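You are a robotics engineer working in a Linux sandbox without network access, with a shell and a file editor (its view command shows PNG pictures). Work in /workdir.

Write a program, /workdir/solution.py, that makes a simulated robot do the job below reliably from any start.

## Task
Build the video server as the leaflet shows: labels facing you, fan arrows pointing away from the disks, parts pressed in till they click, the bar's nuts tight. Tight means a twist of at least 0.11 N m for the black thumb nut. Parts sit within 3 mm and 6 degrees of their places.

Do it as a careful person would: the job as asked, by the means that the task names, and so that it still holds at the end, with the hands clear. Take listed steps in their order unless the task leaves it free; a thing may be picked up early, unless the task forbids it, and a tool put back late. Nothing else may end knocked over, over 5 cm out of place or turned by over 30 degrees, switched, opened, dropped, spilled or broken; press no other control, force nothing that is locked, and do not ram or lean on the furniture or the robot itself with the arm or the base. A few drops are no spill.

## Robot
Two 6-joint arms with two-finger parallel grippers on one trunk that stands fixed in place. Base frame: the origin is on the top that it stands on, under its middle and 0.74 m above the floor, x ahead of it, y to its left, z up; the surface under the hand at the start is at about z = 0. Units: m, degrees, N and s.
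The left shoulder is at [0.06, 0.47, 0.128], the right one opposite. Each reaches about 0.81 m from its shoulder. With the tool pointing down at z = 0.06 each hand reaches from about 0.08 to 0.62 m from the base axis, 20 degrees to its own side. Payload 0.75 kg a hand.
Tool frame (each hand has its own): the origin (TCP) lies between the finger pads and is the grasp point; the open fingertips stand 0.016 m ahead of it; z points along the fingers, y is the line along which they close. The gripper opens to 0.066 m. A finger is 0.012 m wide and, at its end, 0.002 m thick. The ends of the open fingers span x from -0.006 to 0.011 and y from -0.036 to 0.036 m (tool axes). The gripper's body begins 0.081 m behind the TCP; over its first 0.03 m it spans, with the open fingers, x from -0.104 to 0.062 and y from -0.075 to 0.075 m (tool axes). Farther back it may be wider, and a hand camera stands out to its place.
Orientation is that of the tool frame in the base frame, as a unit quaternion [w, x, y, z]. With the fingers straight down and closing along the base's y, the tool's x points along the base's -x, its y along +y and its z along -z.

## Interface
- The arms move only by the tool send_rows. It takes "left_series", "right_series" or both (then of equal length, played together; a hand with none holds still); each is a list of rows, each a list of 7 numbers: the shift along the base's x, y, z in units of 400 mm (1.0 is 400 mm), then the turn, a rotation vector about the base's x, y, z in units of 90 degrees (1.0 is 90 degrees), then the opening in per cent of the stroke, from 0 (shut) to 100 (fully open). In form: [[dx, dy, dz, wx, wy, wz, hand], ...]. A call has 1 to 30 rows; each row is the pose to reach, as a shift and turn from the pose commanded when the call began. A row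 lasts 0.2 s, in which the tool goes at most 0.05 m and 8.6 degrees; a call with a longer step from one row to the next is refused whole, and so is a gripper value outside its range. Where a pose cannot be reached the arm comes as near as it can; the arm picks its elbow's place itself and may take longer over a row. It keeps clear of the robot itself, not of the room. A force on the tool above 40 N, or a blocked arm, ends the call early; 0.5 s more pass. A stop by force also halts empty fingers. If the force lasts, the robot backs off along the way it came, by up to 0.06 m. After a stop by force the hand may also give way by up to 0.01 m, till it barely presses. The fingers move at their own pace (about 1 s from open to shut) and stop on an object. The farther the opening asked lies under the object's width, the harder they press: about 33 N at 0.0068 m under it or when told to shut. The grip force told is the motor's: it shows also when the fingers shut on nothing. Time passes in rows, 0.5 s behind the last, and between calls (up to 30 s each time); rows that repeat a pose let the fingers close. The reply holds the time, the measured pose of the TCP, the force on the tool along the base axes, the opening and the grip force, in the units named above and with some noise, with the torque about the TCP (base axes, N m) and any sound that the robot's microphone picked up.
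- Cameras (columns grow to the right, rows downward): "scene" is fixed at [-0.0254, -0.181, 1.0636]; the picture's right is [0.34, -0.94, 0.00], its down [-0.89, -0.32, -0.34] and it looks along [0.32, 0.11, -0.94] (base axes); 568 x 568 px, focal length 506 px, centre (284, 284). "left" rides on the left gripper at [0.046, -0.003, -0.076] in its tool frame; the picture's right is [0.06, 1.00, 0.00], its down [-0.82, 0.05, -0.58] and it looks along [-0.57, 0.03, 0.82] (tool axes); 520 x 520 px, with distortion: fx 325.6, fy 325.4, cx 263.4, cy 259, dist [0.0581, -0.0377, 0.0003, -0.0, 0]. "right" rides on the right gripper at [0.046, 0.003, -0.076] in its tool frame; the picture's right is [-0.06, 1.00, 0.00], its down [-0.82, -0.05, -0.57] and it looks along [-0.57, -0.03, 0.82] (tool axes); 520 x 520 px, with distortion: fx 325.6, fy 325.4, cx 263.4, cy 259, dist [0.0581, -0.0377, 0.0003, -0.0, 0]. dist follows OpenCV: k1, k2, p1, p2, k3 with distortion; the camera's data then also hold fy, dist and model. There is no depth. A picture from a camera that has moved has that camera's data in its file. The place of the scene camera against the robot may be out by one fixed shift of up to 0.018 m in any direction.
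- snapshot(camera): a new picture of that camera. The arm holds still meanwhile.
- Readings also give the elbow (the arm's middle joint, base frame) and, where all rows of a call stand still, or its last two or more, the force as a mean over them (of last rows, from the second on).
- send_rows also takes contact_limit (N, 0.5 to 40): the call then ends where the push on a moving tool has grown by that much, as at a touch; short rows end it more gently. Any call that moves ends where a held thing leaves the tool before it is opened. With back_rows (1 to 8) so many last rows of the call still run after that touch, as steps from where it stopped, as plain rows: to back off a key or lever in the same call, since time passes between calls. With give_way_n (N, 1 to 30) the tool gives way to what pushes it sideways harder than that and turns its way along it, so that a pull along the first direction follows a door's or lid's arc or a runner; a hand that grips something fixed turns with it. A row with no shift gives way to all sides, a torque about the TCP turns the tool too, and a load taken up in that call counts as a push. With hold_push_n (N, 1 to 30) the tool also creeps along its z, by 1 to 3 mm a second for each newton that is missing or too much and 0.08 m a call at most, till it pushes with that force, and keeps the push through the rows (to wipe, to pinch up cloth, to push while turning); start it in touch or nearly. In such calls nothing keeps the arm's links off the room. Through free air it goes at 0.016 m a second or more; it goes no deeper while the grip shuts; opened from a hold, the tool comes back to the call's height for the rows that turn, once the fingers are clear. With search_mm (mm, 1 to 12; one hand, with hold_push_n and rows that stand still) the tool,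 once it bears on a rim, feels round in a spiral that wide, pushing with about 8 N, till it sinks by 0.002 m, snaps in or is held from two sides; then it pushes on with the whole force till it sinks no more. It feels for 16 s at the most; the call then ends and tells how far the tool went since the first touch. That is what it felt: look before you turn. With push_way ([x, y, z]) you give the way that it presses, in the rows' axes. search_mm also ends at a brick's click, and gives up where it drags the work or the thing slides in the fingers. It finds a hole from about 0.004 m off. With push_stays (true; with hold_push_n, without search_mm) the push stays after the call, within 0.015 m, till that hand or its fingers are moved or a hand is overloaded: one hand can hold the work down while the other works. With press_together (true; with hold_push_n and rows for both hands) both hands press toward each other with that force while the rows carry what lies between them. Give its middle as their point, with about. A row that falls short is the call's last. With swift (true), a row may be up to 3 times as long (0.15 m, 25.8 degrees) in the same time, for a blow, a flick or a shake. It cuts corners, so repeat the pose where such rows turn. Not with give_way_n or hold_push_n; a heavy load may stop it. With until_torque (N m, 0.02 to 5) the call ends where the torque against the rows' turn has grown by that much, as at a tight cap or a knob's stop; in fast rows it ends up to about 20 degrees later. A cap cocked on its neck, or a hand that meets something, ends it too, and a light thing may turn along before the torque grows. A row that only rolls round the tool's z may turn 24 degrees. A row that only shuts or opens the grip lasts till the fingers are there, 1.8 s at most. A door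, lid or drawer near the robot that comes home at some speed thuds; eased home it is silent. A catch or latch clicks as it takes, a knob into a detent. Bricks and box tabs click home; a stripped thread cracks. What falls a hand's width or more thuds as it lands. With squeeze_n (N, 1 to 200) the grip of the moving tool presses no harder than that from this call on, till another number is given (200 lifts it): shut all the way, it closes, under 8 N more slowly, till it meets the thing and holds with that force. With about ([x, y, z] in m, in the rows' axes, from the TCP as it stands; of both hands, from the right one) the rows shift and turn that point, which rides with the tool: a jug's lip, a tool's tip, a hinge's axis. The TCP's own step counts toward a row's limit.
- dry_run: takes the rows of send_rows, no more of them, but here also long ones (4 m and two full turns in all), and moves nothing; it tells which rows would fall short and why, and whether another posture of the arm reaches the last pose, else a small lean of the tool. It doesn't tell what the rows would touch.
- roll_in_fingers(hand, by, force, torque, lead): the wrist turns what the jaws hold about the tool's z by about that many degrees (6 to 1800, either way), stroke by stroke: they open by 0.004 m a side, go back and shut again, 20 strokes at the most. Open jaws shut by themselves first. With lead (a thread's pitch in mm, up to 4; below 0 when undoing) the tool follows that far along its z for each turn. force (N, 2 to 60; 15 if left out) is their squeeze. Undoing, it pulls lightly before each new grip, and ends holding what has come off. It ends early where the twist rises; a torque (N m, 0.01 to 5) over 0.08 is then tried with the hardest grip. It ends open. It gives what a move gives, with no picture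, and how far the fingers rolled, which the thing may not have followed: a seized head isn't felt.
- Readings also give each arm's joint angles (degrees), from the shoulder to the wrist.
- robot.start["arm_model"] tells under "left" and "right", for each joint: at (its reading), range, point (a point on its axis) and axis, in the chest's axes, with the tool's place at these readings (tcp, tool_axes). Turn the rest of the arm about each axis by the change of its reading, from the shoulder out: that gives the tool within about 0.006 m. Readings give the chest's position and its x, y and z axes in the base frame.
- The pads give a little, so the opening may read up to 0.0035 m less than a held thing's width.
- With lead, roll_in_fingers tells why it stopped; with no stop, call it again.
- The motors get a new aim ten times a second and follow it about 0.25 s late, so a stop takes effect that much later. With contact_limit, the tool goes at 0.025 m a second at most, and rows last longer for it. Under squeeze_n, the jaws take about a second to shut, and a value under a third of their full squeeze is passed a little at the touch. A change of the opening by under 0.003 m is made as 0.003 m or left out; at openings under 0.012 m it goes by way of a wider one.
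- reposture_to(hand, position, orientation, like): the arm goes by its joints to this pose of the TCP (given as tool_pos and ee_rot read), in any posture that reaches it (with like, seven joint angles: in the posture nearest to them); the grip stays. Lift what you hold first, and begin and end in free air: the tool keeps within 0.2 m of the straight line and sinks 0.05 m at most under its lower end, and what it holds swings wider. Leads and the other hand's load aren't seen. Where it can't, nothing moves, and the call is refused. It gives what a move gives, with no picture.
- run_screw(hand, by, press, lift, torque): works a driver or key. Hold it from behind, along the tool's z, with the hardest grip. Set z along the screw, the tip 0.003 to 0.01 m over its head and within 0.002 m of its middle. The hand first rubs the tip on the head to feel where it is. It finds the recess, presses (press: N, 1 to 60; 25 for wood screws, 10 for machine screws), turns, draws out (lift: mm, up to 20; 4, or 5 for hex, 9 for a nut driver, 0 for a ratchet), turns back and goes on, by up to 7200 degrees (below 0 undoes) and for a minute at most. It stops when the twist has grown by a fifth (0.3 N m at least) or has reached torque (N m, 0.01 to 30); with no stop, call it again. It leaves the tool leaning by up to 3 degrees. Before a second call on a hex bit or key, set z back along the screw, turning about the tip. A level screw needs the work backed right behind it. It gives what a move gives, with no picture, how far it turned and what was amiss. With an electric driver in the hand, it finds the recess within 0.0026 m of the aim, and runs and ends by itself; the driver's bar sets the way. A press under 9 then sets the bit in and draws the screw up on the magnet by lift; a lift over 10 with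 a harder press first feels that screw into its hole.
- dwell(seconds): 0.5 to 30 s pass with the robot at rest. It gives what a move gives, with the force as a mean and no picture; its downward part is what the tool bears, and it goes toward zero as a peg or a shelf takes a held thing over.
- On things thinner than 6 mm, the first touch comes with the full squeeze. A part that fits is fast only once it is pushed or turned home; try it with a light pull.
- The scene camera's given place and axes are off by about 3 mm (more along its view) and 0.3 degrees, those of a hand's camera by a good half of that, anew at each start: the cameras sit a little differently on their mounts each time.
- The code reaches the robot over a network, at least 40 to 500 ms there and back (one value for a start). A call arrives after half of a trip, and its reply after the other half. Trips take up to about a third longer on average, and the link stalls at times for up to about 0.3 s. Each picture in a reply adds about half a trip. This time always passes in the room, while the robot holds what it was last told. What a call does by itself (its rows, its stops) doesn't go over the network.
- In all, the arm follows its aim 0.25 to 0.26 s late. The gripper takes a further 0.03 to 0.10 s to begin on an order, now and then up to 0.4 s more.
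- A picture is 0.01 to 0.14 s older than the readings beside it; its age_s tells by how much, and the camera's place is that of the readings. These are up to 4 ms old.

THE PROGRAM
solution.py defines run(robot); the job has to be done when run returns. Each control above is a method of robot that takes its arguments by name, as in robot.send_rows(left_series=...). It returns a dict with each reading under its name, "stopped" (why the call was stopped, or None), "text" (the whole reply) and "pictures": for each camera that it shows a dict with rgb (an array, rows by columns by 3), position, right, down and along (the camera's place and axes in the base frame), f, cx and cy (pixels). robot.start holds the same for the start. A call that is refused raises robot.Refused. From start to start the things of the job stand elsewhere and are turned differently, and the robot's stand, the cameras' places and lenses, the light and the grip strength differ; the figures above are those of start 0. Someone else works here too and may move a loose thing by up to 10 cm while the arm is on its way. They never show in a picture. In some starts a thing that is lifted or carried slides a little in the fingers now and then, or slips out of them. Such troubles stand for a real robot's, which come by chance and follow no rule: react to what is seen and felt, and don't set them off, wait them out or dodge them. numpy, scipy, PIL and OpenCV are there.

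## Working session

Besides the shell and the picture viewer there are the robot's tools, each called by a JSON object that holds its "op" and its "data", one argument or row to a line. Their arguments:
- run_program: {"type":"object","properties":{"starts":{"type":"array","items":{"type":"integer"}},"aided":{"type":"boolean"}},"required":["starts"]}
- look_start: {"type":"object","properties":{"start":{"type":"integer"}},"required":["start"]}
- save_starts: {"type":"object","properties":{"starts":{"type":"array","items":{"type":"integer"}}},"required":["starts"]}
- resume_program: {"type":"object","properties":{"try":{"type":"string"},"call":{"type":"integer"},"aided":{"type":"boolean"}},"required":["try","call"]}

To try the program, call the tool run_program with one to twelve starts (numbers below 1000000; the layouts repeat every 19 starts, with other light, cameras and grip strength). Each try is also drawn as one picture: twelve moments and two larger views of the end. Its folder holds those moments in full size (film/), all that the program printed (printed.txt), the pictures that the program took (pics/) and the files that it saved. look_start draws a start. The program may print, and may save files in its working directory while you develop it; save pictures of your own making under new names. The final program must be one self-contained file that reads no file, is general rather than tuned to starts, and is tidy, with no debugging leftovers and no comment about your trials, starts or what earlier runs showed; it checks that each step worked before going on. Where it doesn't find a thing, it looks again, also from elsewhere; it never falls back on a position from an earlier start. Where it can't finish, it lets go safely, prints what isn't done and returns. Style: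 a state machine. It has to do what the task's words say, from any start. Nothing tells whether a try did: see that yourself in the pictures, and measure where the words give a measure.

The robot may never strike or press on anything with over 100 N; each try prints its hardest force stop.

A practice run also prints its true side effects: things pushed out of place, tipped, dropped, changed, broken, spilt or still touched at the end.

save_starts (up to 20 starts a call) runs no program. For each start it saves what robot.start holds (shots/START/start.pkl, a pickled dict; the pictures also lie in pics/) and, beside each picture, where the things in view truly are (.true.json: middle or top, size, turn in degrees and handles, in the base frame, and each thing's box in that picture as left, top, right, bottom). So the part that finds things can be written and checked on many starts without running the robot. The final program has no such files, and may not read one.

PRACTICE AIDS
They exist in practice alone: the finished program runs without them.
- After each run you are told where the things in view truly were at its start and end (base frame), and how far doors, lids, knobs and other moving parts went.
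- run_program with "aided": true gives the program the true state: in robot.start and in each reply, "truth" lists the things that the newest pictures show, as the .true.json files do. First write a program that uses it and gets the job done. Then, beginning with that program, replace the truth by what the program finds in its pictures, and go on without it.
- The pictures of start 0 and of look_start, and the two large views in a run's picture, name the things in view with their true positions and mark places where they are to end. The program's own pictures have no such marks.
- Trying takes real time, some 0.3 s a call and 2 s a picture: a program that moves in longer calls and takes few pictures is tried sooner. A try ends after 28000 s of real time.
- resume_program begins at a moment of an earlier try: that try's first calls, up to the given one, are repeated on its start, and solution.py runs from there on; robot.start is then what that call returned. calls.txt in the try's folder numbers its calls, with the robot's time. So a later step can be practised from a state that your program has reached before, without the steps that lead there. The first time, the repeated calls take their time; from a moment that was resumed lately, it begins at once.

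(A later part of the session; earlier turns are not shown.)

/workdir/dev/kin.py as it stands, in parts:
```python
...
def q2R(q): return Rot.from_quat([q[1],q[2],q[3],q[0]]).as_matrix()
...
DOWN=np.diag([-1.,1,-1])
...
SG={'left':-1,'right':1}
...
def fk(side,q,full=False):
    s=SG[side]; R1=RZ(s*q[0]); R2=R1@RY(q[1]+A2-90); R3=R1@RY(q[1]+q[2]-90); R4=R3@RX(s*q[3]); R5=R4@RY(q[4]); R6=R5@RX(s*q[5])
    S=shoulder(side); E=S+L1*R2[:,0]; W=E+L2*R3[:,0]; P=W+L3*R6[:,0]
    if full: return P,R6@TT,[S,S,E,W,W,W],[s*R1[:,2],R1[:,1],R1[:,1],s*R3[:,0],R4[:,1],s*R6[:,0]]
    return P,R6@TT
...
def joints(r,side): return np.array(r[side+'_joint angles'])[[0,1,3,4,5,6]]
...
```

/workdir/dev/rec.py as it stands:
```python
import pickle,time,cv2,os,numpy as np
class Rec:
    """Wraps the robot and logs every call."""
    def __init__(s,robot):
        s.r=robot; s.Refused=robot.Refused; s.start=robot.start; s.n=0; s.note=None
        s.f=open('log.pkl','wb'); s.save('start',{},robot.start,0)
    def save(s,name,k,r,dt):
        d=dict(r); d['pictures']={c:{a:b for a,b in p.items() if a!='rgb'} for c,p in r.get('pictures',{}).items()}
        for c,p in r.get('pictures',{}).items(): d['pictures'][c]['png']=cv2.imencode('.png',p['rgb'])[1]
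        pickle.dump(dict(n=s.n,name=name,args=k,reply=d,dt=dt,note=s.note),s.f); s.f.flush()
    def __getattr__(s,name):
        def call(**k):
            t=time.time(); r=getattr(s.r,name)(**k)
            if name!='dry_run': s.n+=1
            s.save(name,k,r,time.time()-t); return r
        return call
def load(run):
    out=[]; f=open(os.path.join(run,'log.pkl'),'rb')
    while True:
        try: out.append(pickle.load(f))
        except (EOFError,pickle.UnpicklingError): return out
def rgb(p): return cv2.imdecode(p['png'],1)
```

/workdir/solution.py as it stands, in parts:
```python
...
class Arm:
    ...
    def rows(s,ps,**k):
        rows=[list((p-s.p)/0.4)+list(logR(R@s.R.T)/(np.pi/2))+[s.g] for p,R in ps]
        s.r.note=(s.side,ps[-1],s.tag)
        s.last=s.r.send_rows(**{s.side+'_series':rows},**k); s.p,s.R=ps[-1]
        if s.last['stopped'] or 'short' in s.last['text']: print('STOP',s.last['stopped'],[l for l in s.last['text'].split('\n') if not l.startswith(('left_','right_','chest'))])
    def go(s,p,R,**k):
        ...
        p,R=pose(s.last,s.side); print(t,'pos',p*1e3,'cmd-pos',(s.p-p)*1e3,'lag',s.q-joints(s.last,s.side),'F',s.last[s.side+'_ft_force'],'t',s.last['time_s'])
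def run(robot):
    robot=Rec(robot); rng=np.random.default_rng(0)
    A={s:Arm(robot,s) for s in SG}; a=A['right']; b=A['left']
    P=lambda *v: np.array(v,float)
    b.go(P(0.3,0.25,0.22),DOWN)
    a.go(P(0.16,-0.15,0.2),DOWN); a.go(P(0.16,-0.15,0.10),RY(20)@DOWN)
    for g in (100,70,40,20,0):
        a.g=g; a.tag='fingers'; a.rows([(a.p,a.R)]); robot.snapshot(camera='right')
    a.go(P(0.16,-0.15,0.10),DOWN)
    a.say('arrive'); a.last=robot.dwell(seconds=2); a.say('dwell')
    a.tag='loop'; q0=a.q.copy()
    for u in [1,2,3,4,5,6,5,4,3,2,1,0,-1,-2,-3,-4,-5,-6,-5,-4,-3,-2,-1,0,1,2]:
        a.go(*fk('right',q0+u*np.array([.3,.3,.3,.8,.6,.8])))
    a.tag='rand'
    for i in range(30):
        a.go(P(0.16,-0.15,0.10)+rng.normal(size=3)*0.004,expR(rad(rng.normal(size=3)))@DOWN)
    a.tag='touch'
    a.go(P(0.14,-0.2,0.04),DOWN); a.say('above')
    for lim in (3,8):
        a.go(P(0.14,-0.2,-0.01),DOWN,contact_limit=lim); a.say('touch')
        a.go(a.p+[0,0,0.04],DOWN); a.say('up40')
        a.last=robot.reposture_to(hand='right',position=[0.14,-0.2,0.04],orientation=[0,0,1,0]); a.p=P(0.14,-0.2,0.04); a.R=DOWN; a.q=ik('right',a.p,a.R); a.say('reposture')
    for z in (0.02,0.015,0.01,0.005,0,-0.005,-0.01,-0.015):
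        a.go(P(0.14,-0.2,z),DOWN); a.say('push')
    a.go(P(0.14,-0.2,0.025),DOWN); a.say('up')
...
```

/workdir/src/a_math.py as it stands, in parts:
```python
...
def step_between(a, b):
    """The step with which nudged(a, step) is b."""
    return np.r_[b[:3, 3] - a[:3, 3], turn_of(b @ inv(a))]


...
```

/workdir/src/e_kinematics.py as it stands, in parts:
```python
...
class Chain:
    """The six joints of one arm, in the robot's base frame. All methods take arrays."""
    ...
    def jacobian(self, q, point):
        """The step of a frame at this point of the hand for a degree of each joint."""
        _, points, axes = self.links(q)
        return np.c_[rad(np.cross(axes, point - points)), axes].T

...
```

```bash
cd /workdir; cat > /tmp/t.py <<'E'
import sys; sys.path.insert(0,'dev')
exec(open('dev/lib.py').read())
from rec import *
import kin
import matplotlib
E
python3 /tmp/t.py 2>&1 | tail -1; cat > /tmp/t.py <<'E'
import sys; sys.path.insert(0,'dev')
exec(open('dev/lib.py').read())
from rec import *
import kin
ch=Chain('right')
def rpose(r,s):
    T=np.eye(4); T[:3,:3]=kin.q2R(r[s+'_ee_rot']); T[:3,3]=np.array(r[s+'_tool_pos'])*1e3; return T
for run in ('005_start1',):
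    L=load('runs/'+run); qc0=None
    for c in L:
        if c['name']=='send_rows' and c['note'][0]=='right' and c['note'][2] in('loop','rand') and not c['reply']['stopped']:
            r=c['reply']; T=rpose(r,'right'); q=ch.joints(T); C=np.eye(4); C[:3,:3]=c['note'][1][1]; C[:3,3]=c['note'][1][0]*1e3
            qc=ch.joints(C); lag=qc-q; J=ch.jacobian(q,T[:3,3]); tau=deg(J[:3].T)*1e-3@r['right_ft_force']+J[3:].T@r['right_moment']
            if qc0 is not None: print(' | '.join('%5.2f %5.2f %5.2f %4.1f'%(qc[j]-qc0[j],q[j]-q0[j],lag[j],tau[j]) for j in (0,1,2,4)),'|',(C[:3,3]-T[:3,3]).round(1))
            qc0=qc;q0=q
E
python3 /tmp/t.py
```

```text
ModuleNotFoundError: No module named 'matplotlib'
 0.30  0.49 -0.22 -0.3 |  0.30  0.04  1.03 -0.8 |  0.30  0.37 -0.20 -2.2 |  0.60  0.47  0.13 -1.3 | [-0.6  0.4 -4.9]
 0.30  0.23 -0.15 -0.3 |  0.30  0.05  1.28 -1.0 |  0.30  0.25 -0.15 -2.1 |  0.60  0.82 -0.09 -1.1 | [-1.2  0.9 -6.5]
 0.30  0.57 -0.41 -0.1 |  0.30 -0.02  1.60 -1.3 |  0.30  0.39 -0.25 -1.4 |  0.60  0.59 -0.08 -0.5 | [-0.1  0.9 -7.7]
 0.30  0.10 -0.21 -0.1 |  0.30  0.44  1.46 -1.2 |  0.30  0.15 -0.10 -1.3 |  0.60  0.68 -0.15 -0.4 | [-0.9  0.5 -7.5]
 0.30  0.30 -0.21  0.2 |  0.30  0.27  1.49 -1.1 |  0.30  0.30 -0.10 -1.4 |  0.60  0.65 -0.20 -0.6 | [-0.6  0.5 -7.6]
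-0.30 -0.01 -0.51 -0.1 | -0.30 -0.01  1.20 -0.3 | -0.30  0.07 -0.47 -1.0 | -0.60 -0.43 -0.37 -0.2 | [ 2.1  2.9 -4.6]
-0.30 -0.26 -0.55  0.3 | -0.30 -0.09  0.99  0.9 | -0.30  0.09 -0.86  1.0 | -0.60 -0.68 -0.29  0.5 | [ 3.5  4.7 -1.8]
-0.30 -0.27 -0.58 -0.1 | -0.30 -0.03  0.72  1.2 | -0.30 -0.02 -1.14  1.7 | -0.60 -0.37 -0.52  0.7 | [4.3 7.2 0.9]
-0.30 -0.38 -0.50 -0.0 | -0.30  0.04  0.37  2.2 | -0.30 -0.40 -1.04  1.5 | -0.60 -0.54 -0.58  0.0 | [3.9 7.1 2.5]
-0.30 -0.38 -0.42 -0.2 | -0.30 -0.34  0.41  1.8 | -0.30 -0.06 -1.28  1.3 | -0.60 -0.91 -0.27  0.2 | [4.3 7.2 3.5]
-0.30 -0.40 -0.32 -0.1 | -0.30 -0.21  0.32  2.1 | -0.30 -0.45 -1.13  1.4 | -0.60 -0.40 -0.47  0.0 | [3.6 7.2 3.4]
-0.30 -0.36 -0.26  0.1 | -0.30 -0.19  0.22  2.4 | -0.30 -0.30 -1.13  1.7 | -0.60 -0.77 -0.30  0.2 | [3.7 6.6 4.1]
-0.30 -0.05 -0.51  0.5 | -0.30 -0.15  0.07  2.2 | -0.30 -0.59 -0.84  1.9 | -0.60 -0.26 -0.64  0.3 | [4.4 5.8 3.7]
-0.30 -0.49 -0.32 -0.1 | -0.30 -0.54  0.31  2.3 | -0.30 -0.01 -1.13  1.5 | -0.60 -0.78 -0.46  0.0 | [4.  6.8 3.8]
-0.30 -0.28 -0.34  0.4 | -0.30 -0.17  0.18  2.0 | -0.30 -0.37 -1.05  1.0 | -0.60 -0.61 -0.45 -0.1 | [3.7 6.4 4.3]
-0.30 -0.35 -0.29 -0.1 | -0.30 -0.38  0.27  1.7 | -0.30 -0.27 -1.08  1.4 | -0.60 -0.63 -0.41  0.4 | [3.5 6.4 4. ]
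-0.30 -0.43 -0.15 -0.0 | -0.30 -0.20  0.16  2.2 | -0.30 -0.33 -1.05  1.6 | -0.60 -0.54 -0.47  0.2 | [3.7 6.4 4.7]
 0.30  0.22 -0.08 -0.1 |  0.30 -0.12  0.59  0.5 |  0.30  0.01 -0.76 -0.7 |  0.60  0.11  0.02 -0.9 | [0.6 3.9 0.2]
 0.30  0.26 -0.04 -0.3 |  0.30 -0.03  0.91 -0.1 |  0.30  0.02 -0.48 -1.2 |  0.60  0.57  0.05 -1.0 | [-0.2  2.4 -3.2]
 0.30  0.43 -0.17 -0.3 |  0.30  0.06  1.16 -0.9 |  0.30  0.01 -0.19 -1.2 |  0.60  0.78 -0.13 -0.6 | [-0.4  1.3 -6.1]
 0.30  0.42 -0.30  0.1 |  0.30  0.13  1.33 -1.3 |  0.30  0.26 -0.14 -1.5 |  0.60  0.59 -0.12 -0.6 | [-0.3  0.9 -7.3]
 0.30  0.15 -0.14 -0.2 |  0.30  0.16  1.47 -1.4 |  0.30  0.54 -0.38 -1.7 |  0.60  0.32  0.16 -0.7 | [-0.6  1.3 -6.9]
 0.30  0.45 -0.30 -0.0 |  0.30  0.48  1.29 -1.0 |  0.30  0.03 -0.12 -0.9 |  0.60  1.01 -0.25 -0.3 | [-0.3  1.1 -7. ]
 0.30  0.37 -0.37 -0.2 |  0.30  0.14  1.45 -1.0 |  0.30  0.26 -0.08 -1.4 |  0.60  0.52 -0.17 -0.5 | [-0.3  0.5 -8. ]
 0.30 -0.05 -0.02 -0.2 |  0.30  0.40  1.35 -0.9 |  0.30  0.50 -0.28 -0.5 |  0.60  0.58 -0.16 -0.1 | [-1.   1.8 -6.4]
-0.42  0.06 -0.50 -0.0 | -1.03  0.07  0.25  1.6 | -0.61 -0.07 -0.82  0.3 | -1.02 -0.51 -0.66 -0.4 | [3.8 6.  2.4]
-0.25 -0.33 -0.42 -0.1 |  2.18  1.02  1.41  0.7 | -1.57 -1.33 -1.05  3.3 |  0.68  0.18 -0.17  1.5 | [ 3.3  5.1 -3.4]
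 2.00  1.69 -0.12  0.1 | -1.60 -0.49  0.30 -0.2 |  2.46  1.55 -0.15 -4.1 | -1.32 -1.03 -0.46 -2.4 | [-0.3  2.4 -1.1]
-1.84 -1.63 -0.33  0.0 | -0.24 -0.35  0.42  1.4 | -0.65  0.13 -0.92 -0.0 | -1.19 -0.99 -0.65 -0.5 | [2.3 7.  2. ]
-0.22 -0.19 -0.37  0.1 |  1.03  0.11  1.34  0.8 | -0.77 -0.70 -1.00  3.5 |  1.98  1.50 -0.17  1.6 | [ 3.1  4.9 -3.2]
 0.55  0.25 -0.08 -0.1 | -1.51 -0.53  0.36  0.0 |  1.38  0.65 -0.26 -3.6 | -1.06 -0.93 -0.30 -2.1 | [-0.2  2.6 -0.8]
 0.45  0.40 -0.02 -0.2 | -1.00 -0.73  0.10 -0.0 |  0.44  0.22 -0.05 -3.3 | -0.78 -0.34 -0.75 -1.9 | [ 0.6  2.8 -0.3]
-2.31 -2.00 -0.33  0.0 |  2.76  1.42  1.44  0.8 | -2.97 -1.98 -1.04  3.5 |  2.80  2.19 -0.13  1.6 | [ 2.1  5.3 -3.5]
 0.79  0.76 -0.30  0.2 |  0.64  0.58  1.50  0.6 | -0.89 -0.61 -1.32  3.1 |  0.60  0.13  0.34  1.4 | [ 2.4  5.1 -2.7]
 2.15  1.97 -0.11 -0.2 | -2.57 -1.34  0.27  0.0 |  3.14  1.90 -0.07 -3.6 | -2.70 -1.70 -0.66 -2.1 | [ 1.   2.4 -1.2]
-1.54 -1.03 -0.63 -0.0 | -0.34 -0.58  0.50  1.3 | -0.69  0.13 -0.89 -0.4 |  2.59  1.82  0.12 -1.3 | [3.  3.7 1.4]
-0.32 -0.64 -0.31  0.1 |  3.38  2.37  1.51  1.1 | -3.25 -3.04 -1.09  3.9 |  1.41  1.66 -0.13  1.7 | [ 3.3  5.2 -3.9]
 0.21  0.07 -0.17 -0.0 | -2.43 -1.19  0.28 -0.1 |  2.03  1.10 -0.16 -3.6 | -0.66 -0.33 -0.46 -2.0 | [ 0.8  2.2 -0.9]
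 0.85  0.73 -0.06  0.2 |  1.72  0.34  1.66  0.3 | -0.78  0.20 -1.14  2.5 | -1.48 -1.71 -0.24  1.7 | [ 1.   6.5 -4.4]
 0.48  0.63 -0.21  0.0 | -2.49 -1.09  0.26 -0.1 |  2.77  1.82 -0.19 -3.6 | -2.24 -2.05 -0.43 -2.0 | [ 0.1  2.5 -0.6]
-0.67 -0.52 -0.36  0.1 |  2.51  1.14  1.62  0.5 | -2.27 -1.07 -1.39  3.3 |  1.99  1.36  0.20  1.6 | [ 2.3  6.  -3. ]
-0.74 -0.83 -0.27 -0.2 | -0.60  0.10  0.93 -0.3 |  1.54  0.54 -0.39 -1.4 | -0.22  0.04 -0.06 -1.0 | [ 1.2  1.7 -3.6]
 0.78  0.22  0.29 -0.4 | -1.41 -0.89  0.41  0.4 | -0.12 -0.04 -0.47 -2.5 |  1.06  0.87  0.12 -2.1 | [-0.1  2.2 -0.1]
 1.05  1.27  0.07 -0.0 |  0.34  0.04  0.71 -0.6 |  0.79  0.38 -0.06 -2.9 | -2.28 -1.26 -0.90 -1.3 | [-0.7  3.4 -3.8]
-2.81 -2.44 -0.30 -0.1 | -0.99 -0.71  0.43  0.9 | -0.47  0.17 -0.70 -1.3 |  1.18  0.13  0.15 -1.6 | [1.2 3.1 0.9]
 1.22  0.83  0.08 -0.4 |  2.57  1.46  1.54  0.7 | -2.05 -1.56 -1.18  3.3 |  1.21  1.42 -0.06  1.5 | [ 1.4  6.1 -3.5]
 1.77  1.76  0.09  0.0 | -1.01  0.00  0.53 -0.5 |  1.80  0.74 -0.12 -3.2 | -1.41 -0.94 -0.53 -1.6 | [ 0.   2.3 -2.6]
-2.69 -2.28 -0.32 -0.0 |  0.13 -0.01  0.68  0.7 | -0.63  0.03 -0.77 -0.9 | -0.74 -0.94 -0.32 -0.7 | [ 1.6  5.  -0.3]
 2.44  2.15 -0.02 -0.1 | -0.57 -0.25  0.35  0.2 |  0.40 -0.02 -0.36 -3.5 |  0.39  0.02  0.05 -2.5 | [ 0.5  1.6 -0.3]
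-1.31 -1.16 -0.17  0.0 |  0.33 -0.05  0.72 -0.6 |  1.50  1.33 -0.19 -2.8 | -1.66 -1.03 -0.58 -1.3 | [ 2.1  2.2 -3.3]
 0.10 -0.00 -0.06 -0.2 |  0.19 -0.10  1.01  1.4 | -1.13 -0.00 -1.32  2.5 |  1.57  0.76  0.23  0.6 | [0.9 6.2 0.3]
-0.38 -0.18 -0.26  0.4 |  1.30  0.76  1.55  0.9 | -1.32 -1.36 -1.27  3.7 |  1.97  1.93  0.26  1.6 | [ 2.3  5.1 -3.1]
 0.34  0.33 -0.25 -0.4 | -2.67 -1.37  0.24  0.5 |  0.76 -0.11 -0.40 -1.9 | -0.46  0.25 -0.45 -1.5 | [0.4 3.8 0.5]
-1.65 -1.65 -0.25  0.2 |  1.57  0.26  1.56  0.6 | -1.31 -0.27 -1.43  3.6 | -0.08 -0.48 -0.06  2.3 | [ 2.7  7.2 -2.3]
 1.89  1.86 -0.21 -0.1 | -1.18 -0.07  0.46 -0.0 |  3.63  2.54 -0.35 -3.4 | -4.24 -3.89 -0.41 -2.0 | [ 1.4  2.9 -1. ]
```

```bash
cd /workdir; cat > /tmp/t.py <<'E'
import sys; sys.path.insert(0,'dev')
exec(open('dev/lib.py').read())
from rec import *
import kin
ch=Chain('right')
def rpose(r,s):
    T=np.eye(4); T[:3,:3]=kin.q2R(r[s+'_ee_rot']); T[:3,3]=np.array(r[s+'_tool_pos'])*1e3; return T
out=[]
for run in ('005_start1','005_start12'):
    L=load('runs/'+run); o=[]
    for c in L:
        if c['name']=='send_rows' and c['note'][0]=='right' and c['note'][2] in('fingers',): print(c['reply']['right_tool_pos'],c['reply']['right_joint angles'],c['reply']['left_tool_pos'],c['reply']['right_width'],c['reply']['time_s'])
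        if c['name']=='send_rows' and c['note'][0]=='right' and c['note'][2] in('loop',) and not c['reply']['stopped']:
            r=c['reply']; T=rpose(r,'right'); q=ch.joints(T); C=np.eye(4); C[:3,:3]=c['note'][1][1]; C[:3,3]=c['note'][1][0]*1e3
            o.append(np.r_[ch.joints(C)-q,kin.joints(r,'right'),C[:3,3]-T[:3,3]])
    out.append(np.array(o))
for a,b in zip(*out): print(a[:6],b[:6],a[6:12],a[12:],b[12:])
E
python3 /tmp/t.py
```

```text
[0.1591, -0.1515, 0.1077] [62.5, 4.9, 0.0, 109.9, 17.9, 74.7, 56.2] [0.2997, 0.2503, 0.2195] 0.066 4.9
[0.1591, -0.1519, 0.1068] [62.3, 4.9, 0.0, 110.1, 18.2, 74.5, 56.2] [0.2996, 0.2504, 0.2194] 0.046 6.3
[0.1591, -0.1521, 0.1065] [62.3, 4.9, 0.0, 110.2, 18.2, 74.5, 56.2] [0.2996, 0.2505, 0.2194] 0.026 7.6
[0.159, -0.1522, 0.1063] [62.3, 4.9, 0.0, 110.2, 18.2, 74.5, 56.2] [0.2995, 0.2506, 0.2194] 0.013 8.8
[0.1589, -0.1523, 0.1061] [62.3, 4.9, 0.0, 110.2, 18.2, 74.5, 56.2] [0.2994, 0.2506, 0.2194] 0.0 10.1
[0.1588, -0.1516, 0.1011] [72.7, 0.4, 0.0, 114.6, 0.2, 65.1, 72.5] [0.2994, 0.2507, 0.2194] 0.0 11.7
[0.1589, -0.1512, 0.1073] [62.4, 5.0, 0.0, 109.8, 18.2, 74.8, 56.1] [0.3035, 0.251, 0.2176] 0.0659 4.8
[0.1594, -0.1517, 0.1069] [62.4, 5.0, 0.0, 109.9, 17.9, 74.8, 56.1] [0.3034, 0.2511, 0.2176] 0.046 6.2
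[0.1595, -0.152, 0.1061] [62.4, 5.0, 0.0, 110.0, 18.0, 74.5, 56.2] [0.3033, 0.2511, 0.2176] 0.0261 7.7
[0.1594, -0.1522, 0.1059] [62.4, 5.0, 0.0, 110.1, 18.0, 74.5, 56.1] [0.3032, 0.2512, 0.2176] 0.0129 9.1
[0.1594, -0.1523, 0.1058] [62.4, 5.1, 0.0, 110.1, 18.0, 74.5, 56.1] [0.3032, 0.2512, 0.2176] 0.0 10.4
[0.1593, -0.151, 0.1013] [72.7, 0.7, 0.0, 114.2, 0.0, 65.5, 72.6] [0.3031, 0.2514, 0.2175] 0.0 12.0
[-0.02  0.77 -0.13  0.46 -0.01  0.05] [ 0.06  0.43  0.09  0.69 -0.19 -0.19] [ 73.    0.4 114.8   0.3  65.5  73.4] [-1.16  0.78 -3.81] [-2.46  0.68 -2.91]
[-0.22  1.03 -0.2   0.61  0.13 -0.52] [-0.19  0.8   0.06  0.64 -0.02 -0.62] [ 73.5   0.4 115.1   1.   66.   74.7] [-0.62  0.4  -4.9 ] [-1.12 -0.4  -4.8 ]
[-0.15  1.28 -0.15  0.69 -0.09 -0.58] [-0.25  1.04 -0.03  0.81  0.05 -0.39] [ 73.7   0.4 115.5   1.7  66.7  75.6] [-1.18  0.88 -6.47] [-1.28 -0.22 -5.67]
[-0.41  1.6  -0.25  0.83 -0.08 -0.53] [-0.15  1.03 -0.03  0.63  0.1  -0.52] [ 74.2   0.4 115.8   2.5  67.3  76.3] [-0.12  0.91 -7.71] [-1.32 -0.39 -5.51]
[-0.21  1.46 -0.1   0.66 -0.15 -0.46] [-0.18  1.3  -0.26  0.7   0.04 -0.32] [ 74.3   0.8 116.    3.4  68.   77. ] [-0.86  0.49 -7.52] [-1.06  0.89 -5.92]
[-0.21  1.49 -0.1   0.58 -0.2  -0.52] [-0.04  1.43 -0.16  0.36 -0.16 -0.25] [ 74.7   1.1 116.3   4.2  68.6  77.9] [-0.58  0.54 -7.6 ] [-0.78  0.74 -7.1 ]
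[-0.51  1.2  -0.47  0.47 -0.37 -0.9 ] [-0.41  1.   -0.45  0.46 -0.66 -1.14] [ 74.6   1.1 116.3   3.6  68.2  77.4] [ 2.14  2.89 -4.62] [ 1.94  3.99 -3.72]
[-0.55  0.99 -0.86  0.31 -0.29 -0.54] [-0.35  0.74 -0.67  0.2  -0.73 -0.77] [ 74.4   1.1 116.4   3.   67.7  76.4] [ 3.48  4.71 -1.81] [ 2.98  5.41 -1.41]
[-0.58  0.72 -1.14  0.34 -0.52 -0.73] [-0.41  0.44 -0.91  0.48 -0.44 -0.5 ] [ 74.1   1.  116.3   2.1  67.3  75.7] [4.32 7.18 0.93] [2.62 6.18 1.53]
[-0.5   0.37 -1.04  0.35 -0.58 -0.92] [-0.3   0.53 -1.24  0.39 -0.18 -0.61] [ 73.7   1.  116.    1.3  66.7  75.1] [3.88 7.1  2.5 ] [2.58 7.1  2.6 ]
[-0.42  0.41 -1.28  0.1  -0.27 -0.65] [-0.14  0.39 -1.09  0.17 -0.18 -0.17] [ 73.4   0.7 115.9   0.6  65.8  74. ] [4.34 7.18 3.49] [2.24 6.38 2.79]
[-0.32  0.32 -1.13  0.17 -0.47 -0.39] [-0.4   0.03 -0.7   0.37 -0.43 -0.55] [ 72.9   0.4 115.5  -0.1  65.2  72.9] [3.6 7.2 3.4] [2.7 4.9 3.1]
[-0.26  0.22 -1.13  0.   -0.3  -0.65] [-0.5   0.09 -0.94  0.21 -0.19 -0.29] [ 72.6   0.3 115.1  -0.7  64.7  72.3] [3.66 6.57 4.14] [3.96 4.97 3.94]
[-0.51  0.07 -0.84  0.17 -0.64 -0.66] [-0.63 -0.   -0.71  0.42 -0.62 -0.88] [ 72.6   0.  114.7  -1.8  64.3  71.6] [4.42 5.78 3.7 ] [4.12 5.08 3.5 ]
[-0.32  0.31 -1.13  0.07 -0.46 -0.24] [-0.41  0.24 -0.92  0.12 -0.34 -0.58] [ 72.   -0.4 114.5  -2.4  63.6  70.4] [3.98 6.83 3.79] [3.88 5.23 3.19]
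[-0.34  0.18 -1.05  0.16 -0.45 -0.45] [-0.49 -0.   -0.71  0.29 -0.58 -0.76] [ 71.8  -0.6 114.2  -3.3  62.9  69.9] [3.73 6.41 4.31] [3.73 4.91 3.71]
[-0.29  0.27 -1.08  0.16 -0.41 -0.21] [-0.31 -0.09 -0.67  0.04 -0.51 -0.29] [ 71.5  -1.  113.9  -4.2  62.3  68.9] [3.46 6.44 4.04] [3.36 4.54 4.14]
[-0.15  0.16 -1.05 -0.17 -0.47 -0.31] [-0.39 -0.24 -0.46  0.03 -0.47 -0.17] [ 70.9  -1.2 113.6  -4.5  61.7  68. ] [3.69 6.4  4.7 ] [3.49 3.1  4.1 ]
[-0.08  0.59 -0.76  0.39  0.02 -0.09] [-0.13  0.33 -0.29  0.6   0.35 -0.35] [ 71.2  -1.3 113.5  -4.4  61.9  68.6] [0.56 3.94 0.24] [-0.84  0.54 -0.76]
[-0.04  0.91 -0.48  0.38  0.05 -0.22] [-0.15  0.58  0.    0.62 -0.03 -0.2 ] [ 71.4  -1.3 113.5  -3.5  62.5  69.5] [-0.17  2.41 -3.19] [-0.97  0.21 -3.69]
[-0.17  1.16 -0.19  0.59 -0.13 -0.17] [-0.09  0.89 -0.05  0.45  0.43 -0.5 ] [ 71.9  -1.2 113.6  -2.9  63.2  70.4] [-0.42  1.33 -6.11] [-1.22 -1.17 -5.31]
[-0.3   1.33 -0.14  0.74 -0.12 -0.55] [-0.22  1.01 -0.17  0.58  0.31 -0.42] [ 72.3  -1.2 113.9  -2.3  63.8  71.6] [-0.28  0.88 -7.3 ] [-0.58 -0.32 -5.3 ]
[-0.14  1.47 -0.38  0.59  0.16 -0.08] [-0.06  0.92  0.07  0.62 -0.21 -0.35] [ 72.5  -1.  114.4  -1.4  64.1  71.9] [-0.64  1.27 -6.86] [-1.54  0.47 -5.76]
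[-0.3   1.29 -0.12  0.74 -0.25 -0.49] [-0.01  1.01 -0.04  0.58  0.04 -0.14] [ 72.9  -0.5 114.5  -0.6  65.1  73. ] [-0.3  1.1 -7. ] [-1.8  0.2 -5.7]
[-0.37  1.45 -0.08  0.8  -0.17 -0.79] [-0.03  0.87  0.06  0.55 -0.16 -0.11] [ 73.3  -0.4 114.8   0.1  65.6  74.1] [-0.26  0.48 -8.01] [-1.56  0.28 -5.31]
[-0.02  1.35 -0.28  0.5  -0.16  0.06] [-0.1   1.08  0.1   0.7  -0.09 -0.45] [ 73.3   0.1 115.2   1.1  66.3  74.2] [-1.02  1.8  -6.4 ] [-1.82 -0.3  -6.6 ]
```

```bash
cd /workdir; python3 - <<'E'
s=open('solution.py').read()
s=s[:s.index('def run(robot)')]+'''def run(robot):
    robot=Rec(robot); rng=np.random.default_rng(0)
    A={s:Arm(robot,s) for s in SG}; a=A['right']; b=A['left']
    P=lambda *v: np.array(v,float)
    b.go(P(0.3,0.3,0.22),DOWN)
    a.go(P(0.27,-0.15,0.18),DOWN); q0=a.q.copy(); v=np.array([.3,.3,-.3,.4,.4,.4]); k=0
    for mode in ('pre','single','double','triple','again','small'):
        for u in range(5 if mode=='pre' else 10):
            k+=0.3 if mode=='small' else 1
            p=fk('right',q0+(k-25)*v); a.tag=mode
            if mode=='pre': a.go(*p)
            else: a.rows([p]*{'double':2,'triple':4}.get(mode,1))
            if mode=='again': a.tag='again2'; a.rows([p])
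    for u in range(10):
        k+=1; p=fk('right',q0+(k-25)*v); a.p,a.R=p; qq=Rot.from_matrix(p[1]).as_quat(); robot.note=('right',p,'repo')
        robot.reposture_to(hand='right',position=list(p[0]),orientation=[qq[3],*qq[:3]])
'''
open('solution.py','w').write(s)
E
```

```text
(no output)
```

{"op": "run_program", "data": {
  "starts": [1,12,2,3,4,5]
}}

```text
start 1: the program ran to its end; ended at 75 s after 77 calls; force stops 0; side effects: none; picture: runs/006_start1/film.png
truly, at the start (base frame, m): disk clamp bar middle [0.345, 0.185, 0.02], turned -90.0 degrees; heat sink middle [0.465, -0.225, 0.022], turned -90.0 degrees; red disk drive middle [0.33, 0.285, 0.046], turned -90.0 degrees; yellow disk drive middle [0.42, 0.285, 0.046], turned -90.0 degrees; green disk drive middle [0.285, 0.285, 0.046], turned -90.0 degrees; blue disk drive middle [0.375, 0.285, 0.046], turned -90.0 degrees; black thumb nut middle [0.495, 0.284, 0.014], turned 5.0 degrees; case fan middle [0.28, -0.225, 0.038], turned -90.0 degrees; push pin middle [0.456, -0.151, 0.015], turned -34.0 degrees; black thumb nut middle [0.249, 0.327, 0.014], turned -69.0 degrees; case fan middle [0.37, -0.225, 0.038], turned -90.0 degrees; push pin middle [0.557, -0.278, 0.007], turned -51.0 degrees; memory module middle [0.28, -0.325, 0.023], turned -90.0 degrees; memory module middle [0.322, -0.325, 0.023], turned -90.0 degrees; camera power card middle [0.367, -0.33, 0.034], turned -90.0 degrees; power module middle [0.401, -0.384, 0.021], turned -89.0 degrees
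truly, at the end (base frame, m): disk clamp bar middle [0.345, 0.185, 0.02], turned -90.0 degrees; heat sink middle [0.465, -0.225, 0.022], turned -90.0 degrees; red disk drive middle [0.33, 0.285, 0.046], turned -90.0 degrees; yellow disk drive middle [0.42, 0.285, 0.046], turned -90.0 degrees; green disk drive middle [0.285, 0.285, 0.046], turned -90.0 degrees; blue disk drive middle [0.375, 0.285, 0.046], turned -90.0 degrees; black thumb nut middle [0.495, 0.284, 0.014], turned 5.0 degrees; case fan middle [0.28, -0.225, 0.038], turned -90.0 degrees; push pin middle [0.456, -0.151, 0.015], turned -34.0 degrees; black thumb nut middle [0.249, 0.327, 0.014], turned -69.0 degrees; case fan middle [0.37, -0.225, 0.038], turned -90.0 degrees; push pin middle [0.557, -0.278, 0.007], turned -51.0 degrees; memory module middle [0.28, -0.325, 0.023], turned -90.0 degrees; memory module middle [0.322, -0.325, 0.023], turned -90.0 degrees; camera power card middle [0.367, -0.33, 0.034], turned -90.0 degrees; power module middle [0.401, -0.384, 0.021], turned -89.0 degrees

start 12: the program ran to its end; ended at 78 s after 77 calls; force stops 0; side effects: none; picture: runs/006_start12/film.png
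truly, at the start (base frame, m): disk clamp bar middle [0.345, 0.185, 0.02], turned -90.0 degrees; heat sink middle [0.465, -0.225, 0.022], turned -90.0 degrees; red disk drive middle [0.33, 0.285, 0.046], turned -90.0 degrees; yellow disk drive middle [0.42, 0.285, 0.046], turned -90.0 degrees; green disk drive middle [0.285, 0.285, 0.046], turned -90.0 degrees; blue disk drive middle [0.375, 0.285, 0.046], turned -90.0 degrees; black thumb nut middle [0.459, 0.294, 0.014], turned 65.0 degrees; case fan middle [0.604, -0.352, 0.013], turned 122.0 degrees; black thumb nut middle [0.134, 0.185, 0.006], turned -161.0 degrees; case fan middle [0.32, -0.482, 0.013], turned 37.0 degrees; memory module middle [0.28, -0.325, 0.023], turned -90.0 degrees; memory module middle [0.322, -0.325, 0.023], turned -90.0 degrees; camera power card middle [0.367, -0.33, 0.034], turned -90.0 degrees; power module middle [0.417, -0.33, 0.031], turned -90.0 degrees; video server chassis middle [0.335, -0.017, 0.058], turned -90.0 degrees; video server kit board middle [0.355, -0.02, 0.017], turned -90.0 degrees
truly, at the end (base frame, m): disk clamp bar middle [0.345, 0.185, 0.02], turned -90.0 degrees; heat sink middle [0.465, -0.225, 0.022], turned -90.0 degrees; red disk drive middle [0.33, 0.285, 0.046], turned -90.0 degrees; yellow disk drive middle [0.42, 0.285, 0.046], turned -90.0 degrees; green disk drive middle [0.285, 0.285, 0.046], turned -90.0 degrees; blue disk drive middle [0.375, 0.285, 0.046], turned -90.0 degrees; black thumb nut middle [0.459, 0.294, 0.014], turned 65.0 degrees; case fan middle [0.604, -0.352, 0.013], turned 122.0 degrees; black thumb nut middle [0.134, 0.185, 0.006], turned -161.0 degrees; case fan middle [0.32, -0.482, 0.013], turned 37.0 degrees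; memory module middle [0.28, -0.325, 0.023], turned -90.0 degrees; memory module middle [0.322, -0.325, 0.023], turned -90.0 degrees; camera power card middle [0.367, -0.33, 0.034], turned -90.0 degrees; power module middle [0.417, -0.33, 0.031], turned -90.0 degrees; video server chassis middle [0.335, -0.017, 0.058], turned -90.0 degrees; video server kit board middle [0.355, -0.02, 0.017], turned -90.0 degrees

start 2: the program ran to its end; ended at 76 s after 77 calls; force stops 0; side effects: none; picture: runs/006_start2/film.png
truly, at the start (base frame, m): disk clamp bar middle [0.345, 0.235, 0.02], turned -90.0 degrees; heat sink middle [0.465, -0.175, 0.023], turned -90.0 degrees; red disk drive middle [0.33, 0.335, 0.047], turned -90.0 degrees; yellow disk drive middle [0.42, 0.335, 0.047], turned -90.0 degrees; green disk drive middle [0.285, 0.335, 0.046], turned -90.0 degrees; blue disk drive middle [0.375, 0.335, 0.047], turned -90.0 degrees; black thumb nut middle [0.468, 0.348, 0.015], turned 12.0 degrees; case fan middle [0.196, 0.028, 0.019], turned -180.0 degrees; push pin middle [0.571, -0.248, 0.007], turned 64.0 degrees; black thumb nut middle [0.472, 0.175, 0.015], turned -26.0 degrees; case fan middle [0.211, -0.335, 0.021], turned -179.0 degrees; memory module middle [0.28, -0.275, 0.023], turned -90.0 degrees; memory module middle [0.322, -0.275, 0.023], turned -90.0 degrees; camera power card middle [0.367, -0.28, 0.034], turned -90.0 degrees; power module middle [0.421, -0.405, 0.013], turned 66.0 degrees; video server chassis middle [0.335, 0.033, 0.058], turned -90.0 degrees
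truly, at the end (base frame, m): disk clamp bar middle [0.345, 0.235, 0.02], turned -90.0 degrees; heat sink middle [0.465, -0.175, 0.023], turned -90.0 degrees; red disk drive middle [0.33, 0.335, 0.047], turned -90.0 degrees; yellow disk drive middle [0.42, 0.335, 0.047], turned -90.0 degrees; green disk drive middle [0.285, 0.335, 0.046], turned -90.0 degrees; blue disk drive middle [0.375, 0.335, 0.047], turned -90.0 degrees; black thumb nut middle [0.468, 0.348, 0.015], turned 12.0 degrees; case fan middle [0.196, 0.028, 0.019], turned -180.0 degrees; push pin middle [0.571, -0.248, 0.007], turned 64.0 degrees; black thumb nut middle [0.472, 0.175, 0.015], turned -26.0 degrees; case fan middle [0.211, -0.335, 0.021], turned -179.0 degrees; push pin middle [0.537, -0.387, 0.007], turned 86.0 degrees; memory module middle [0.28, -0.275, 0.023], turned -90.0 degrees; memory module middle [0.322, -0.275, 0.023], turned -90.0 degrees; camera power card middle [0.367, -0.28, 0.034], turned -90.0 degrees; power module middle [0.421, -0.405, 0.013], turned 66.0 degrees

start 3: the program ran to its end; ended at 68 s after 77 calls; force stops 0; side effects: none; picture: runs/006_start3/film.png
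truly, at the start (base frame, m): disk clamp bar middle [0.345, 0.235, 0.02], turned -90.0 degrees; heat sink middle [0.465, -0.175, 0.022], turned -90.0 degrees; red disk drive middle [0.33, 0.335, 0.046], turned -90.0 degrees; yellow disk drive middle [0.42, 0.335, 0.046], turned -90.0 degrees; green disk drive middle [0.285, 0.335, 0.046], turned -90.0 degrees; blue disk drive middle [0.375, 0.335, 0.046], turned -90.0 degrees; black thumb nut middle [0.104, 0.32, 0.006], turned -134.0 degrees; case fan middle [0.62, -0.25, 0.013], turned -9.0 degrees; push pin middle [0.462, 0.044, 0.015], turned -45.0 degrees; black thumb nut middle [0.467, 0.206, 0.014], turned 85.0 degrees; case fan middle [0.37, -0.175, 0.038], turned -90.0 degrees; push pin middle [0.282, -0.39, 0.007], turned 131.0 degrees; memory module middle [0.28, -0.275, 0.023], turned -90.0 degrees; memory module middle [0.322, -0.275, 0.023], turned -90.0 degrees; camera power card middle [0.367, -0.28, 0.034], turned -90.0 degrees; power module middle [0.421, -0.393, 0.017], turned -47.0 degrees
truly, at the end (base frame, m): disk clamp bar middle [0.345, 0.235, 0.02], turned -90.0 degrees; heat sink middle [0.465, -0.175, 0.022], turned -90.0 degrees; red disk drive middle [0.33, 0.335, 0.046], turned -90.0 degrees; yellow disk drive middle [0.42, 0.335, 0.046], turned -90.0 degrees; green disk drive middle [0.285, 0.335, 0.046], turned -90.0 degrees; blue disk drive middle [0.375, 0.335, 0.046], turned -90.0 degrees; black thumb nut middle [0.104, 0.32, 0.006], turned -134.0 degrees; case fan middle [0.62, -0.25, 0.013], turned -9.0 degrees; push pin middle [0.462, 0.044, 0.015], turned -45.0 degrees; black thumb nut middle [0.467, 0.206, 0.014], turned 85.0 degrees; case fan middle [0.37, -0.175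, 0.038], turned -90.0 degrees; push pin middle [0.282, -0.39, 0.007], turned 131.0 degrees; memory module middle [0.28, -0.275, 0.023], turned -90.0 degrees; memory module middle [0.322, -0.275, 0.023], turned -90.0 degrees; camera power card middle [0.367, -0.28, 0.034], turned -90.0 degrees; power module middle [0.421, -0.393, 0.017], turned -47.0 degrees

start 4: the program ran to its end; ended at 71 s after 77 calls; force stops 0; side effects: none; picture: runs/006_start4/film.png
truly, at the start (base frame, m): disk clamp bar middle [0.345, 0.235, 0.02], turned -90.0 degrees; heat sink middle [0.464, -0.175, 0.022], turned -90.0 degrees; red disk drive middle [0.33, 0.335, 0.046], turned -90.0 degrees; yellow disk drive middle [0.419, 0.335, 0.047], turned -90.0 degrees; green disk drive middle [0.285, 0.335, 0.046], turned -90.0 degrees; blue disk drive middle [0.375, 0.335, 0.047], turned -90.0 degrees; black thumb nut middle [0.584, 0.301, 0.006], turned 130.0 degrees; case fan middle [0.533, -0.224, 0.018], turned 0.0 degrees; push pin middle [0.222, -0.325, 0.015], turned -25.0 degrees; black thumb nut middle [0.467, 0.089, 0.014], turned 132.0 degrees; case fan middle [0.37, -0.175, 0.038], turned -90.0 degrees; push pin middle [0.426, -0.333, 0.015], turned -51.0 degrees; memory module middle [0.28, -0.275, 0.023], turned -90.0 degrees; memory module middle [0.322, -0.275, 0.023], turned -90.0 degrees; camera power card middle [0.367, -0.28, 0.034], turned -90.0 degrees; power module middle [0.242, -0.418, 0.013], turned -151.0 degrees
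truly, at the end (base frame, m): disk clamp bar middle [0.345, 0.235, 0.02], turned -90.0 degrees; heat sink middle [0.464, -0.175, 0.022], turned -90.0 degrees; red disk drive middle [0.33, 0.335, 0.046], turned -90.0 degrees; yellow disk drive middle [0.419, 0.335, 0.047], turned -90.0 degrees; green disk drive middle [0.285, 0.335, 0.046], turned -90.0 degrees; blue disk drive middle [0.375, 0.335, 0.047], turned -90.0 degrees; black thumb nut middle [0.584, 0.301, 0.006], turned 130.0 degrees; case fan middle [0.533, -0.224, 0.018], turned 0.0 degrees; black thumb nut middle [0.467, 0.089, 0.014], turned 132.0 degrees; case fan middle [0.37, -0.175, 0.038], turned -90.0 degrees; push pin middle [0.426, -0.333, 0.015], turned -51.0 degrees; memory module middle [0.28, -0.275, 0.023], turned -90.0 degrees; memory module middle [0.322, -0.275, 0.023], turned -90.0 degrees; camera power card middle [0.367, -0.28, 0.034], turned -90.0 degrees; power module middle [0.242, -0.418, 0.013], turned -151.0 degrees; video server chassis middle [0.335, 0.033, 0.058], turned -90.0 degrees

start 5: the program ran to its end; ended at 73 s after 77 calls; force stops 0; side effects: none; picture: runs/006_start5/film.png
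truly, at the start (base frame, m): disk clamp bar middle [0.295, 0.235, 0.02], turned -90.0 degrees; heat sink middle [0.415, -0.175, 0.022], turned -90.0 degrees; red disk drive middle [0.28, 0.335, 0.046], turned -90.0 degrees; yellow disk drive middle [0.37, 0.335, 0.046], turned -90.0 degrees; green disk drive middle [0.235, 0.335, 0.046], turned -90.0 degrees; blue disk drive middle [0.325, 0.335, 0.046], turned -90.0 degrees; black thumb nut middle [0.493, 0.331, 0.006], turned 143.0 degrees; case fan middle [0.322, -0.383, 0.017], turned -90.0 degrees; push pin middle [0.419, -0.028, 0.015], turned -98.0 degrees; black thumb nut middle [0.529, 0.29, 0.006], turned -83.0 degrees; case fan middle [0.537, -0.253, 0.013], turned -99.0 degrees; memory module middle [0.23, -0.275, 0.023], turned -90.0 degrees; memory module middle [0.272, -0.275, 0.023], turned -90.0 degrees; camera power card middle [0.317, -0.28, 0.034], turned -90.0 degrees; power module middle [0.074, -0.323, 0.013], turned -2.0 degrees; video server chassis middle [0.285, 0.033, 0.058], turned -90.0 degrees
truly, at the end (base frame, m): disk clamp bar middle [0.295, 0.235, 0.02], turned -90.0 degrees; heat sink middle [0.415, -0.175, 0.022], turned -90.0 degrees; red disk drive middle [0.28, 0.335, 0.046], turned -90.0 degrees; yellow disk drive middle [0.37, 0.335, 0.046], turned -90.0 degrees; green disk drive middle [0.235, 0.335, 0.046], turned -90.0 degrees; blue disk drive middle [0.325, 0.335, 0.046], turned -90.0 degrees; black thumb nut middle [0.493, 0.331, 0.006], turned 143.0 degrees; case fan middle [0.322, -0.383, 0.017], turned -90.0 degrees; push pin middle [0.419, -0.028, 0.015], turned -98.0 degrees; black thumb nut middle [0.529, 0.29, 0.006], turned -83.0 degrees; case fan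 middle [0.537, -0.253, 0.013], turned -99.0 degrees; push pin middle [0.468, -0.337, 0.007], turned 15.0 degrees; memory module middle [0.23, -0.275, 0.023], turned -90.0 degrees; memory module middle [0.272, -0.275, 0.023], turned -90.0 degrees; camera power card middle [0.317, -0.28, 0.034], turned -90.0 degrees; power module middle [0.074, -0.323, 0.013], turned -2.0 degrees
```

```bash
ls /workdir/runs
```

```text
002_start1
003_start1
004_start1
004_start12
005_start1
005_start12
006_start1
006_start12
006_start2
006_start3
006_start4
006_start5
```

```bash
cd /workdir; cat > /tmp/t.py <<'E'
import sys; sys.path.insert(0,'dev')
exec(open('dev/lib.py').read())
from rec import *
import kin,collections,glob
ch=Chain('right')
def rpose(r,s):
    T=np.eye(4); T[:3,:3]=kin.q2R(r[s+'_ee_rot']); T[:3,3]=np.array(r[s+'_tool_pos'])*1e3; return T
R=collections.defaultdict(list)
for run in sorted(glob.glob('runs/006*')):
    L=load(run); o=collections.defaultdict(list); t0=0
    for c in L[1:]:
        if c['note'][0]=='right' and c['note'][2]:
            r=c['reply']; T=rpose(r,'right'); q=ch.joints(T); C=np.eye(4); C[:3,:3]=c['note'][1][1]; C[:3,3]=c['note'][1][0]*1e3
            o[c['note'][2]].append(np.r_[ch.joints(C)-q,step_between(T,C),r['time_s']-t0,c['dt']]); t0=r['time_s']
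    for k,v in o.items(): R[k].append(np.array(v))
for k,v in R.items():
    v=np.array(v); print('%7s'%k,'sd',np.diff(v,axis=1).std((0,1))[:12]/2**.5,'t',v.mean((0,1))[12:])
    print('       mean',v.mean((0,1))[:12])
print(np.array(R['single']).mean(1)[:,:6])
print(np.c_[R['again'][0][:,6:9],R['again2'][0][:,6:9],R['small'][0][:,6:9],R['repo'][0][:,6:9]])
E
python3 /tmp/t.py; ls -l --time-style=full-iso runs/006*/log.pkl runs/006*/solution.py | awk '{print $7,$9}' | sort; ps aux --sort=-%cpu | head -5
```

```text
    pre sd [0.13 0.09 0.16 0.19 0.21 0.27 0.67 0.77 0.39 0.16 0.2  0.18] t [1.39 1.3 ]
       mean [ 0.26  0.36 -0.31 -0.22 -0.12  0.46  0.65  2.35 -0.48  0.   -0.19 -0.15]
 single sd [0.1  0.09 0.1  0.13 0.13 0.22 0.34 0.32 0.4  0.11 0.12 0.17] t [0.84 1.15]
       mean [ 0.18  0.98 -0.77  0.06  0.13  0.33  1.26  3.88 -2.29 -0.19  0.26 -0.16]
 double sd [0.08 0.09 0.12 0.15 0.13 0.2  0.42 0.38 0.3  0.1  0.15 0.16] t [1.03 1.52]
       mean [ 0.13  0.99 -0.73  0.14  0.11  0.17  0.97  3.81 -2.67 -0.21  0.32 -0.06]
 triple sd [0.09 0.11 0.15 0.13 0.18 0.15 0.5  0.34 0.39 0.13 0.14 0.13] t [1.43 1.92]
       mean [ 0.09  0.94 -0.72  0.25  0.12 -0.01  0.59  3.67 -2.62 -0.17  0.39  0.07]
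  again sd [0.09 0.11 0.12 0.12 0.16 0.18 0.35 0.27 0.36 0.13 0.15 0.15] t [0.84 1.16]
       mean [ 0.07  1.02 -0.83  0.4   0.2  -0.08  0.08  4.06 -2.59 -0.14  0.54  0.11]
 again2 sd [0.08 0.11 0.13 0.12 0.16 0.17 0.36 0.3  0.33 0.12 0.15 0.16] t [0.83 1.24]
       mean [ 0.06  0.99 -0.77  0.37  0.14 -0.09  0.25  3.88 -2.7  -0.13  0.5   0.11]
  small sd [0.06 0.09 0.1  0.11 0.14 0.1  0.4  0.24 0.24 0.12 0.12 0.09] t [0.84 1.21]
       mean [ 0.01  0.94 -0.69  0.49  0.18 -0.17 -0.21  3.48 -2.72 -0.13  0.64  0.13]
   repo sd [0.07 0.11 0.12 0.13 0.16 0.14 0.28 0.28 0.39 0.16 0.15 0.11] t [0.84 1.17]
       mean [ 0.14 -0.2  -0.88  0.27  0.31  0.18 -0.68  2.93  5.67  0.77 -0.09 -0.02]
[[ 0.25  1.06 -0.89 -0.04  0.12  0.44]
 [ 0.23  0.86 -0.71  0.08  0.23  0.27]
 [ 0.19  1.15 -0.83  0.03  0.18  0.38]
 [ 0.17  0.84 -0.57  0.15  0.09  0.35]
 [ 0.09  0.74 -0.55  0.13  0.05  0.18]
 [ 0.15  1.23 -1.04 -0.    0.14  0.36]]
[[ 0.65  3.81 -2.25  0.75  3.61 -2.45  0.63  4.69 -2.66  0.05  2.91  6.11]
 [ 0.12  4.75 -2.47  0.32  4.65 -2.57  0.12  4.95 -2.43 -0.22  2.95  5.84]
 [ 0.27  4.97 -2.07  0.27  4.87 -2.17  0.    4.81 -2.39 -1.    3.16  6.08]
 [-0.08  4.66 -2.27 -0.08  4.46 -2.37  0.79  3.87 -2.25 -1.18  3.24  5.93]
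 [ 0.15  4.23 -2.55  0.45  4.03 -2.65  0.38  3.82 -2.62 -0.27  3.1   5.7 ]
 [ 1.07  4.08 -2.62  1.47  3.78 -2.92  0.57  3.77 -2.08 -0.27  2.94  5.67]
 [ 0.67  4.6  -2.78  0.77  4.4  -2.78 -0.25  4.02 -2.24 -0.47  3.65  5.55]
 [ 0.47  4.6  -2.23  0.57  4.4  -2.43 -0.26  4.17 -2.3  -1.18  3.24  5.45]
 [ 0.56  5.28 -2.67  0.56  5.08 -2.77 -0.08  4.21 -1.75 -1.2   3.4   6.26]
 [-0.27  4.83 -2.2  -0.27  4.63 -2.4   0.01  3.95 -2.21 -0.61  2.74  6.17]]
02:08:27.532823165 runs/006_start4/solution.py
02:08:30.094410363 runs/006_start2/solution.py
02:08:31.114620342 runs/006_start1/solution.py
02:08:31.655119319 runs/006_start3/solution.py
02:09:25.036079108 runs/006_start5/solution.py
02:09:27.619808604 runs/006_start12/solution.py
02:10:10.876428393 runs/006_start3/log.pkl
02:10:11.424428413 runs/006_start4/log.pkl
02:10:19.174867411 runs/006_start1/log.pkl
02:10:22.120428804 runs/006_start2/log.pkl
02:11:07.352430457 runs/006_start5/log.pkl
02:11:11.358592340 runs/006_start12/log.pkl
USER       PID %CPU %MEM    VSZ   RSS TTY      STAT START   TIME COMMAND
root         1  0.4  0.3  65016 12944 ?        S<Ll 01:18   0:13 /process_api --firecracker-init --addr 0.0.0.0:2024 --max-ws-buffer-size 32768 --block-local-connections --log-vsock-port 5002 --control-vsock-port 5001 --listen-vsock-port 2024 --tcp-readiness-only --auth-required
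root      1639  0.3  0.0      0     0 ?        I    02:04   0:01 [kdamond.0]
root      1419  0.0  0.0      0     0 ?        I    01:50   0:00 [kworker/0:0-events_power_efficient]
```

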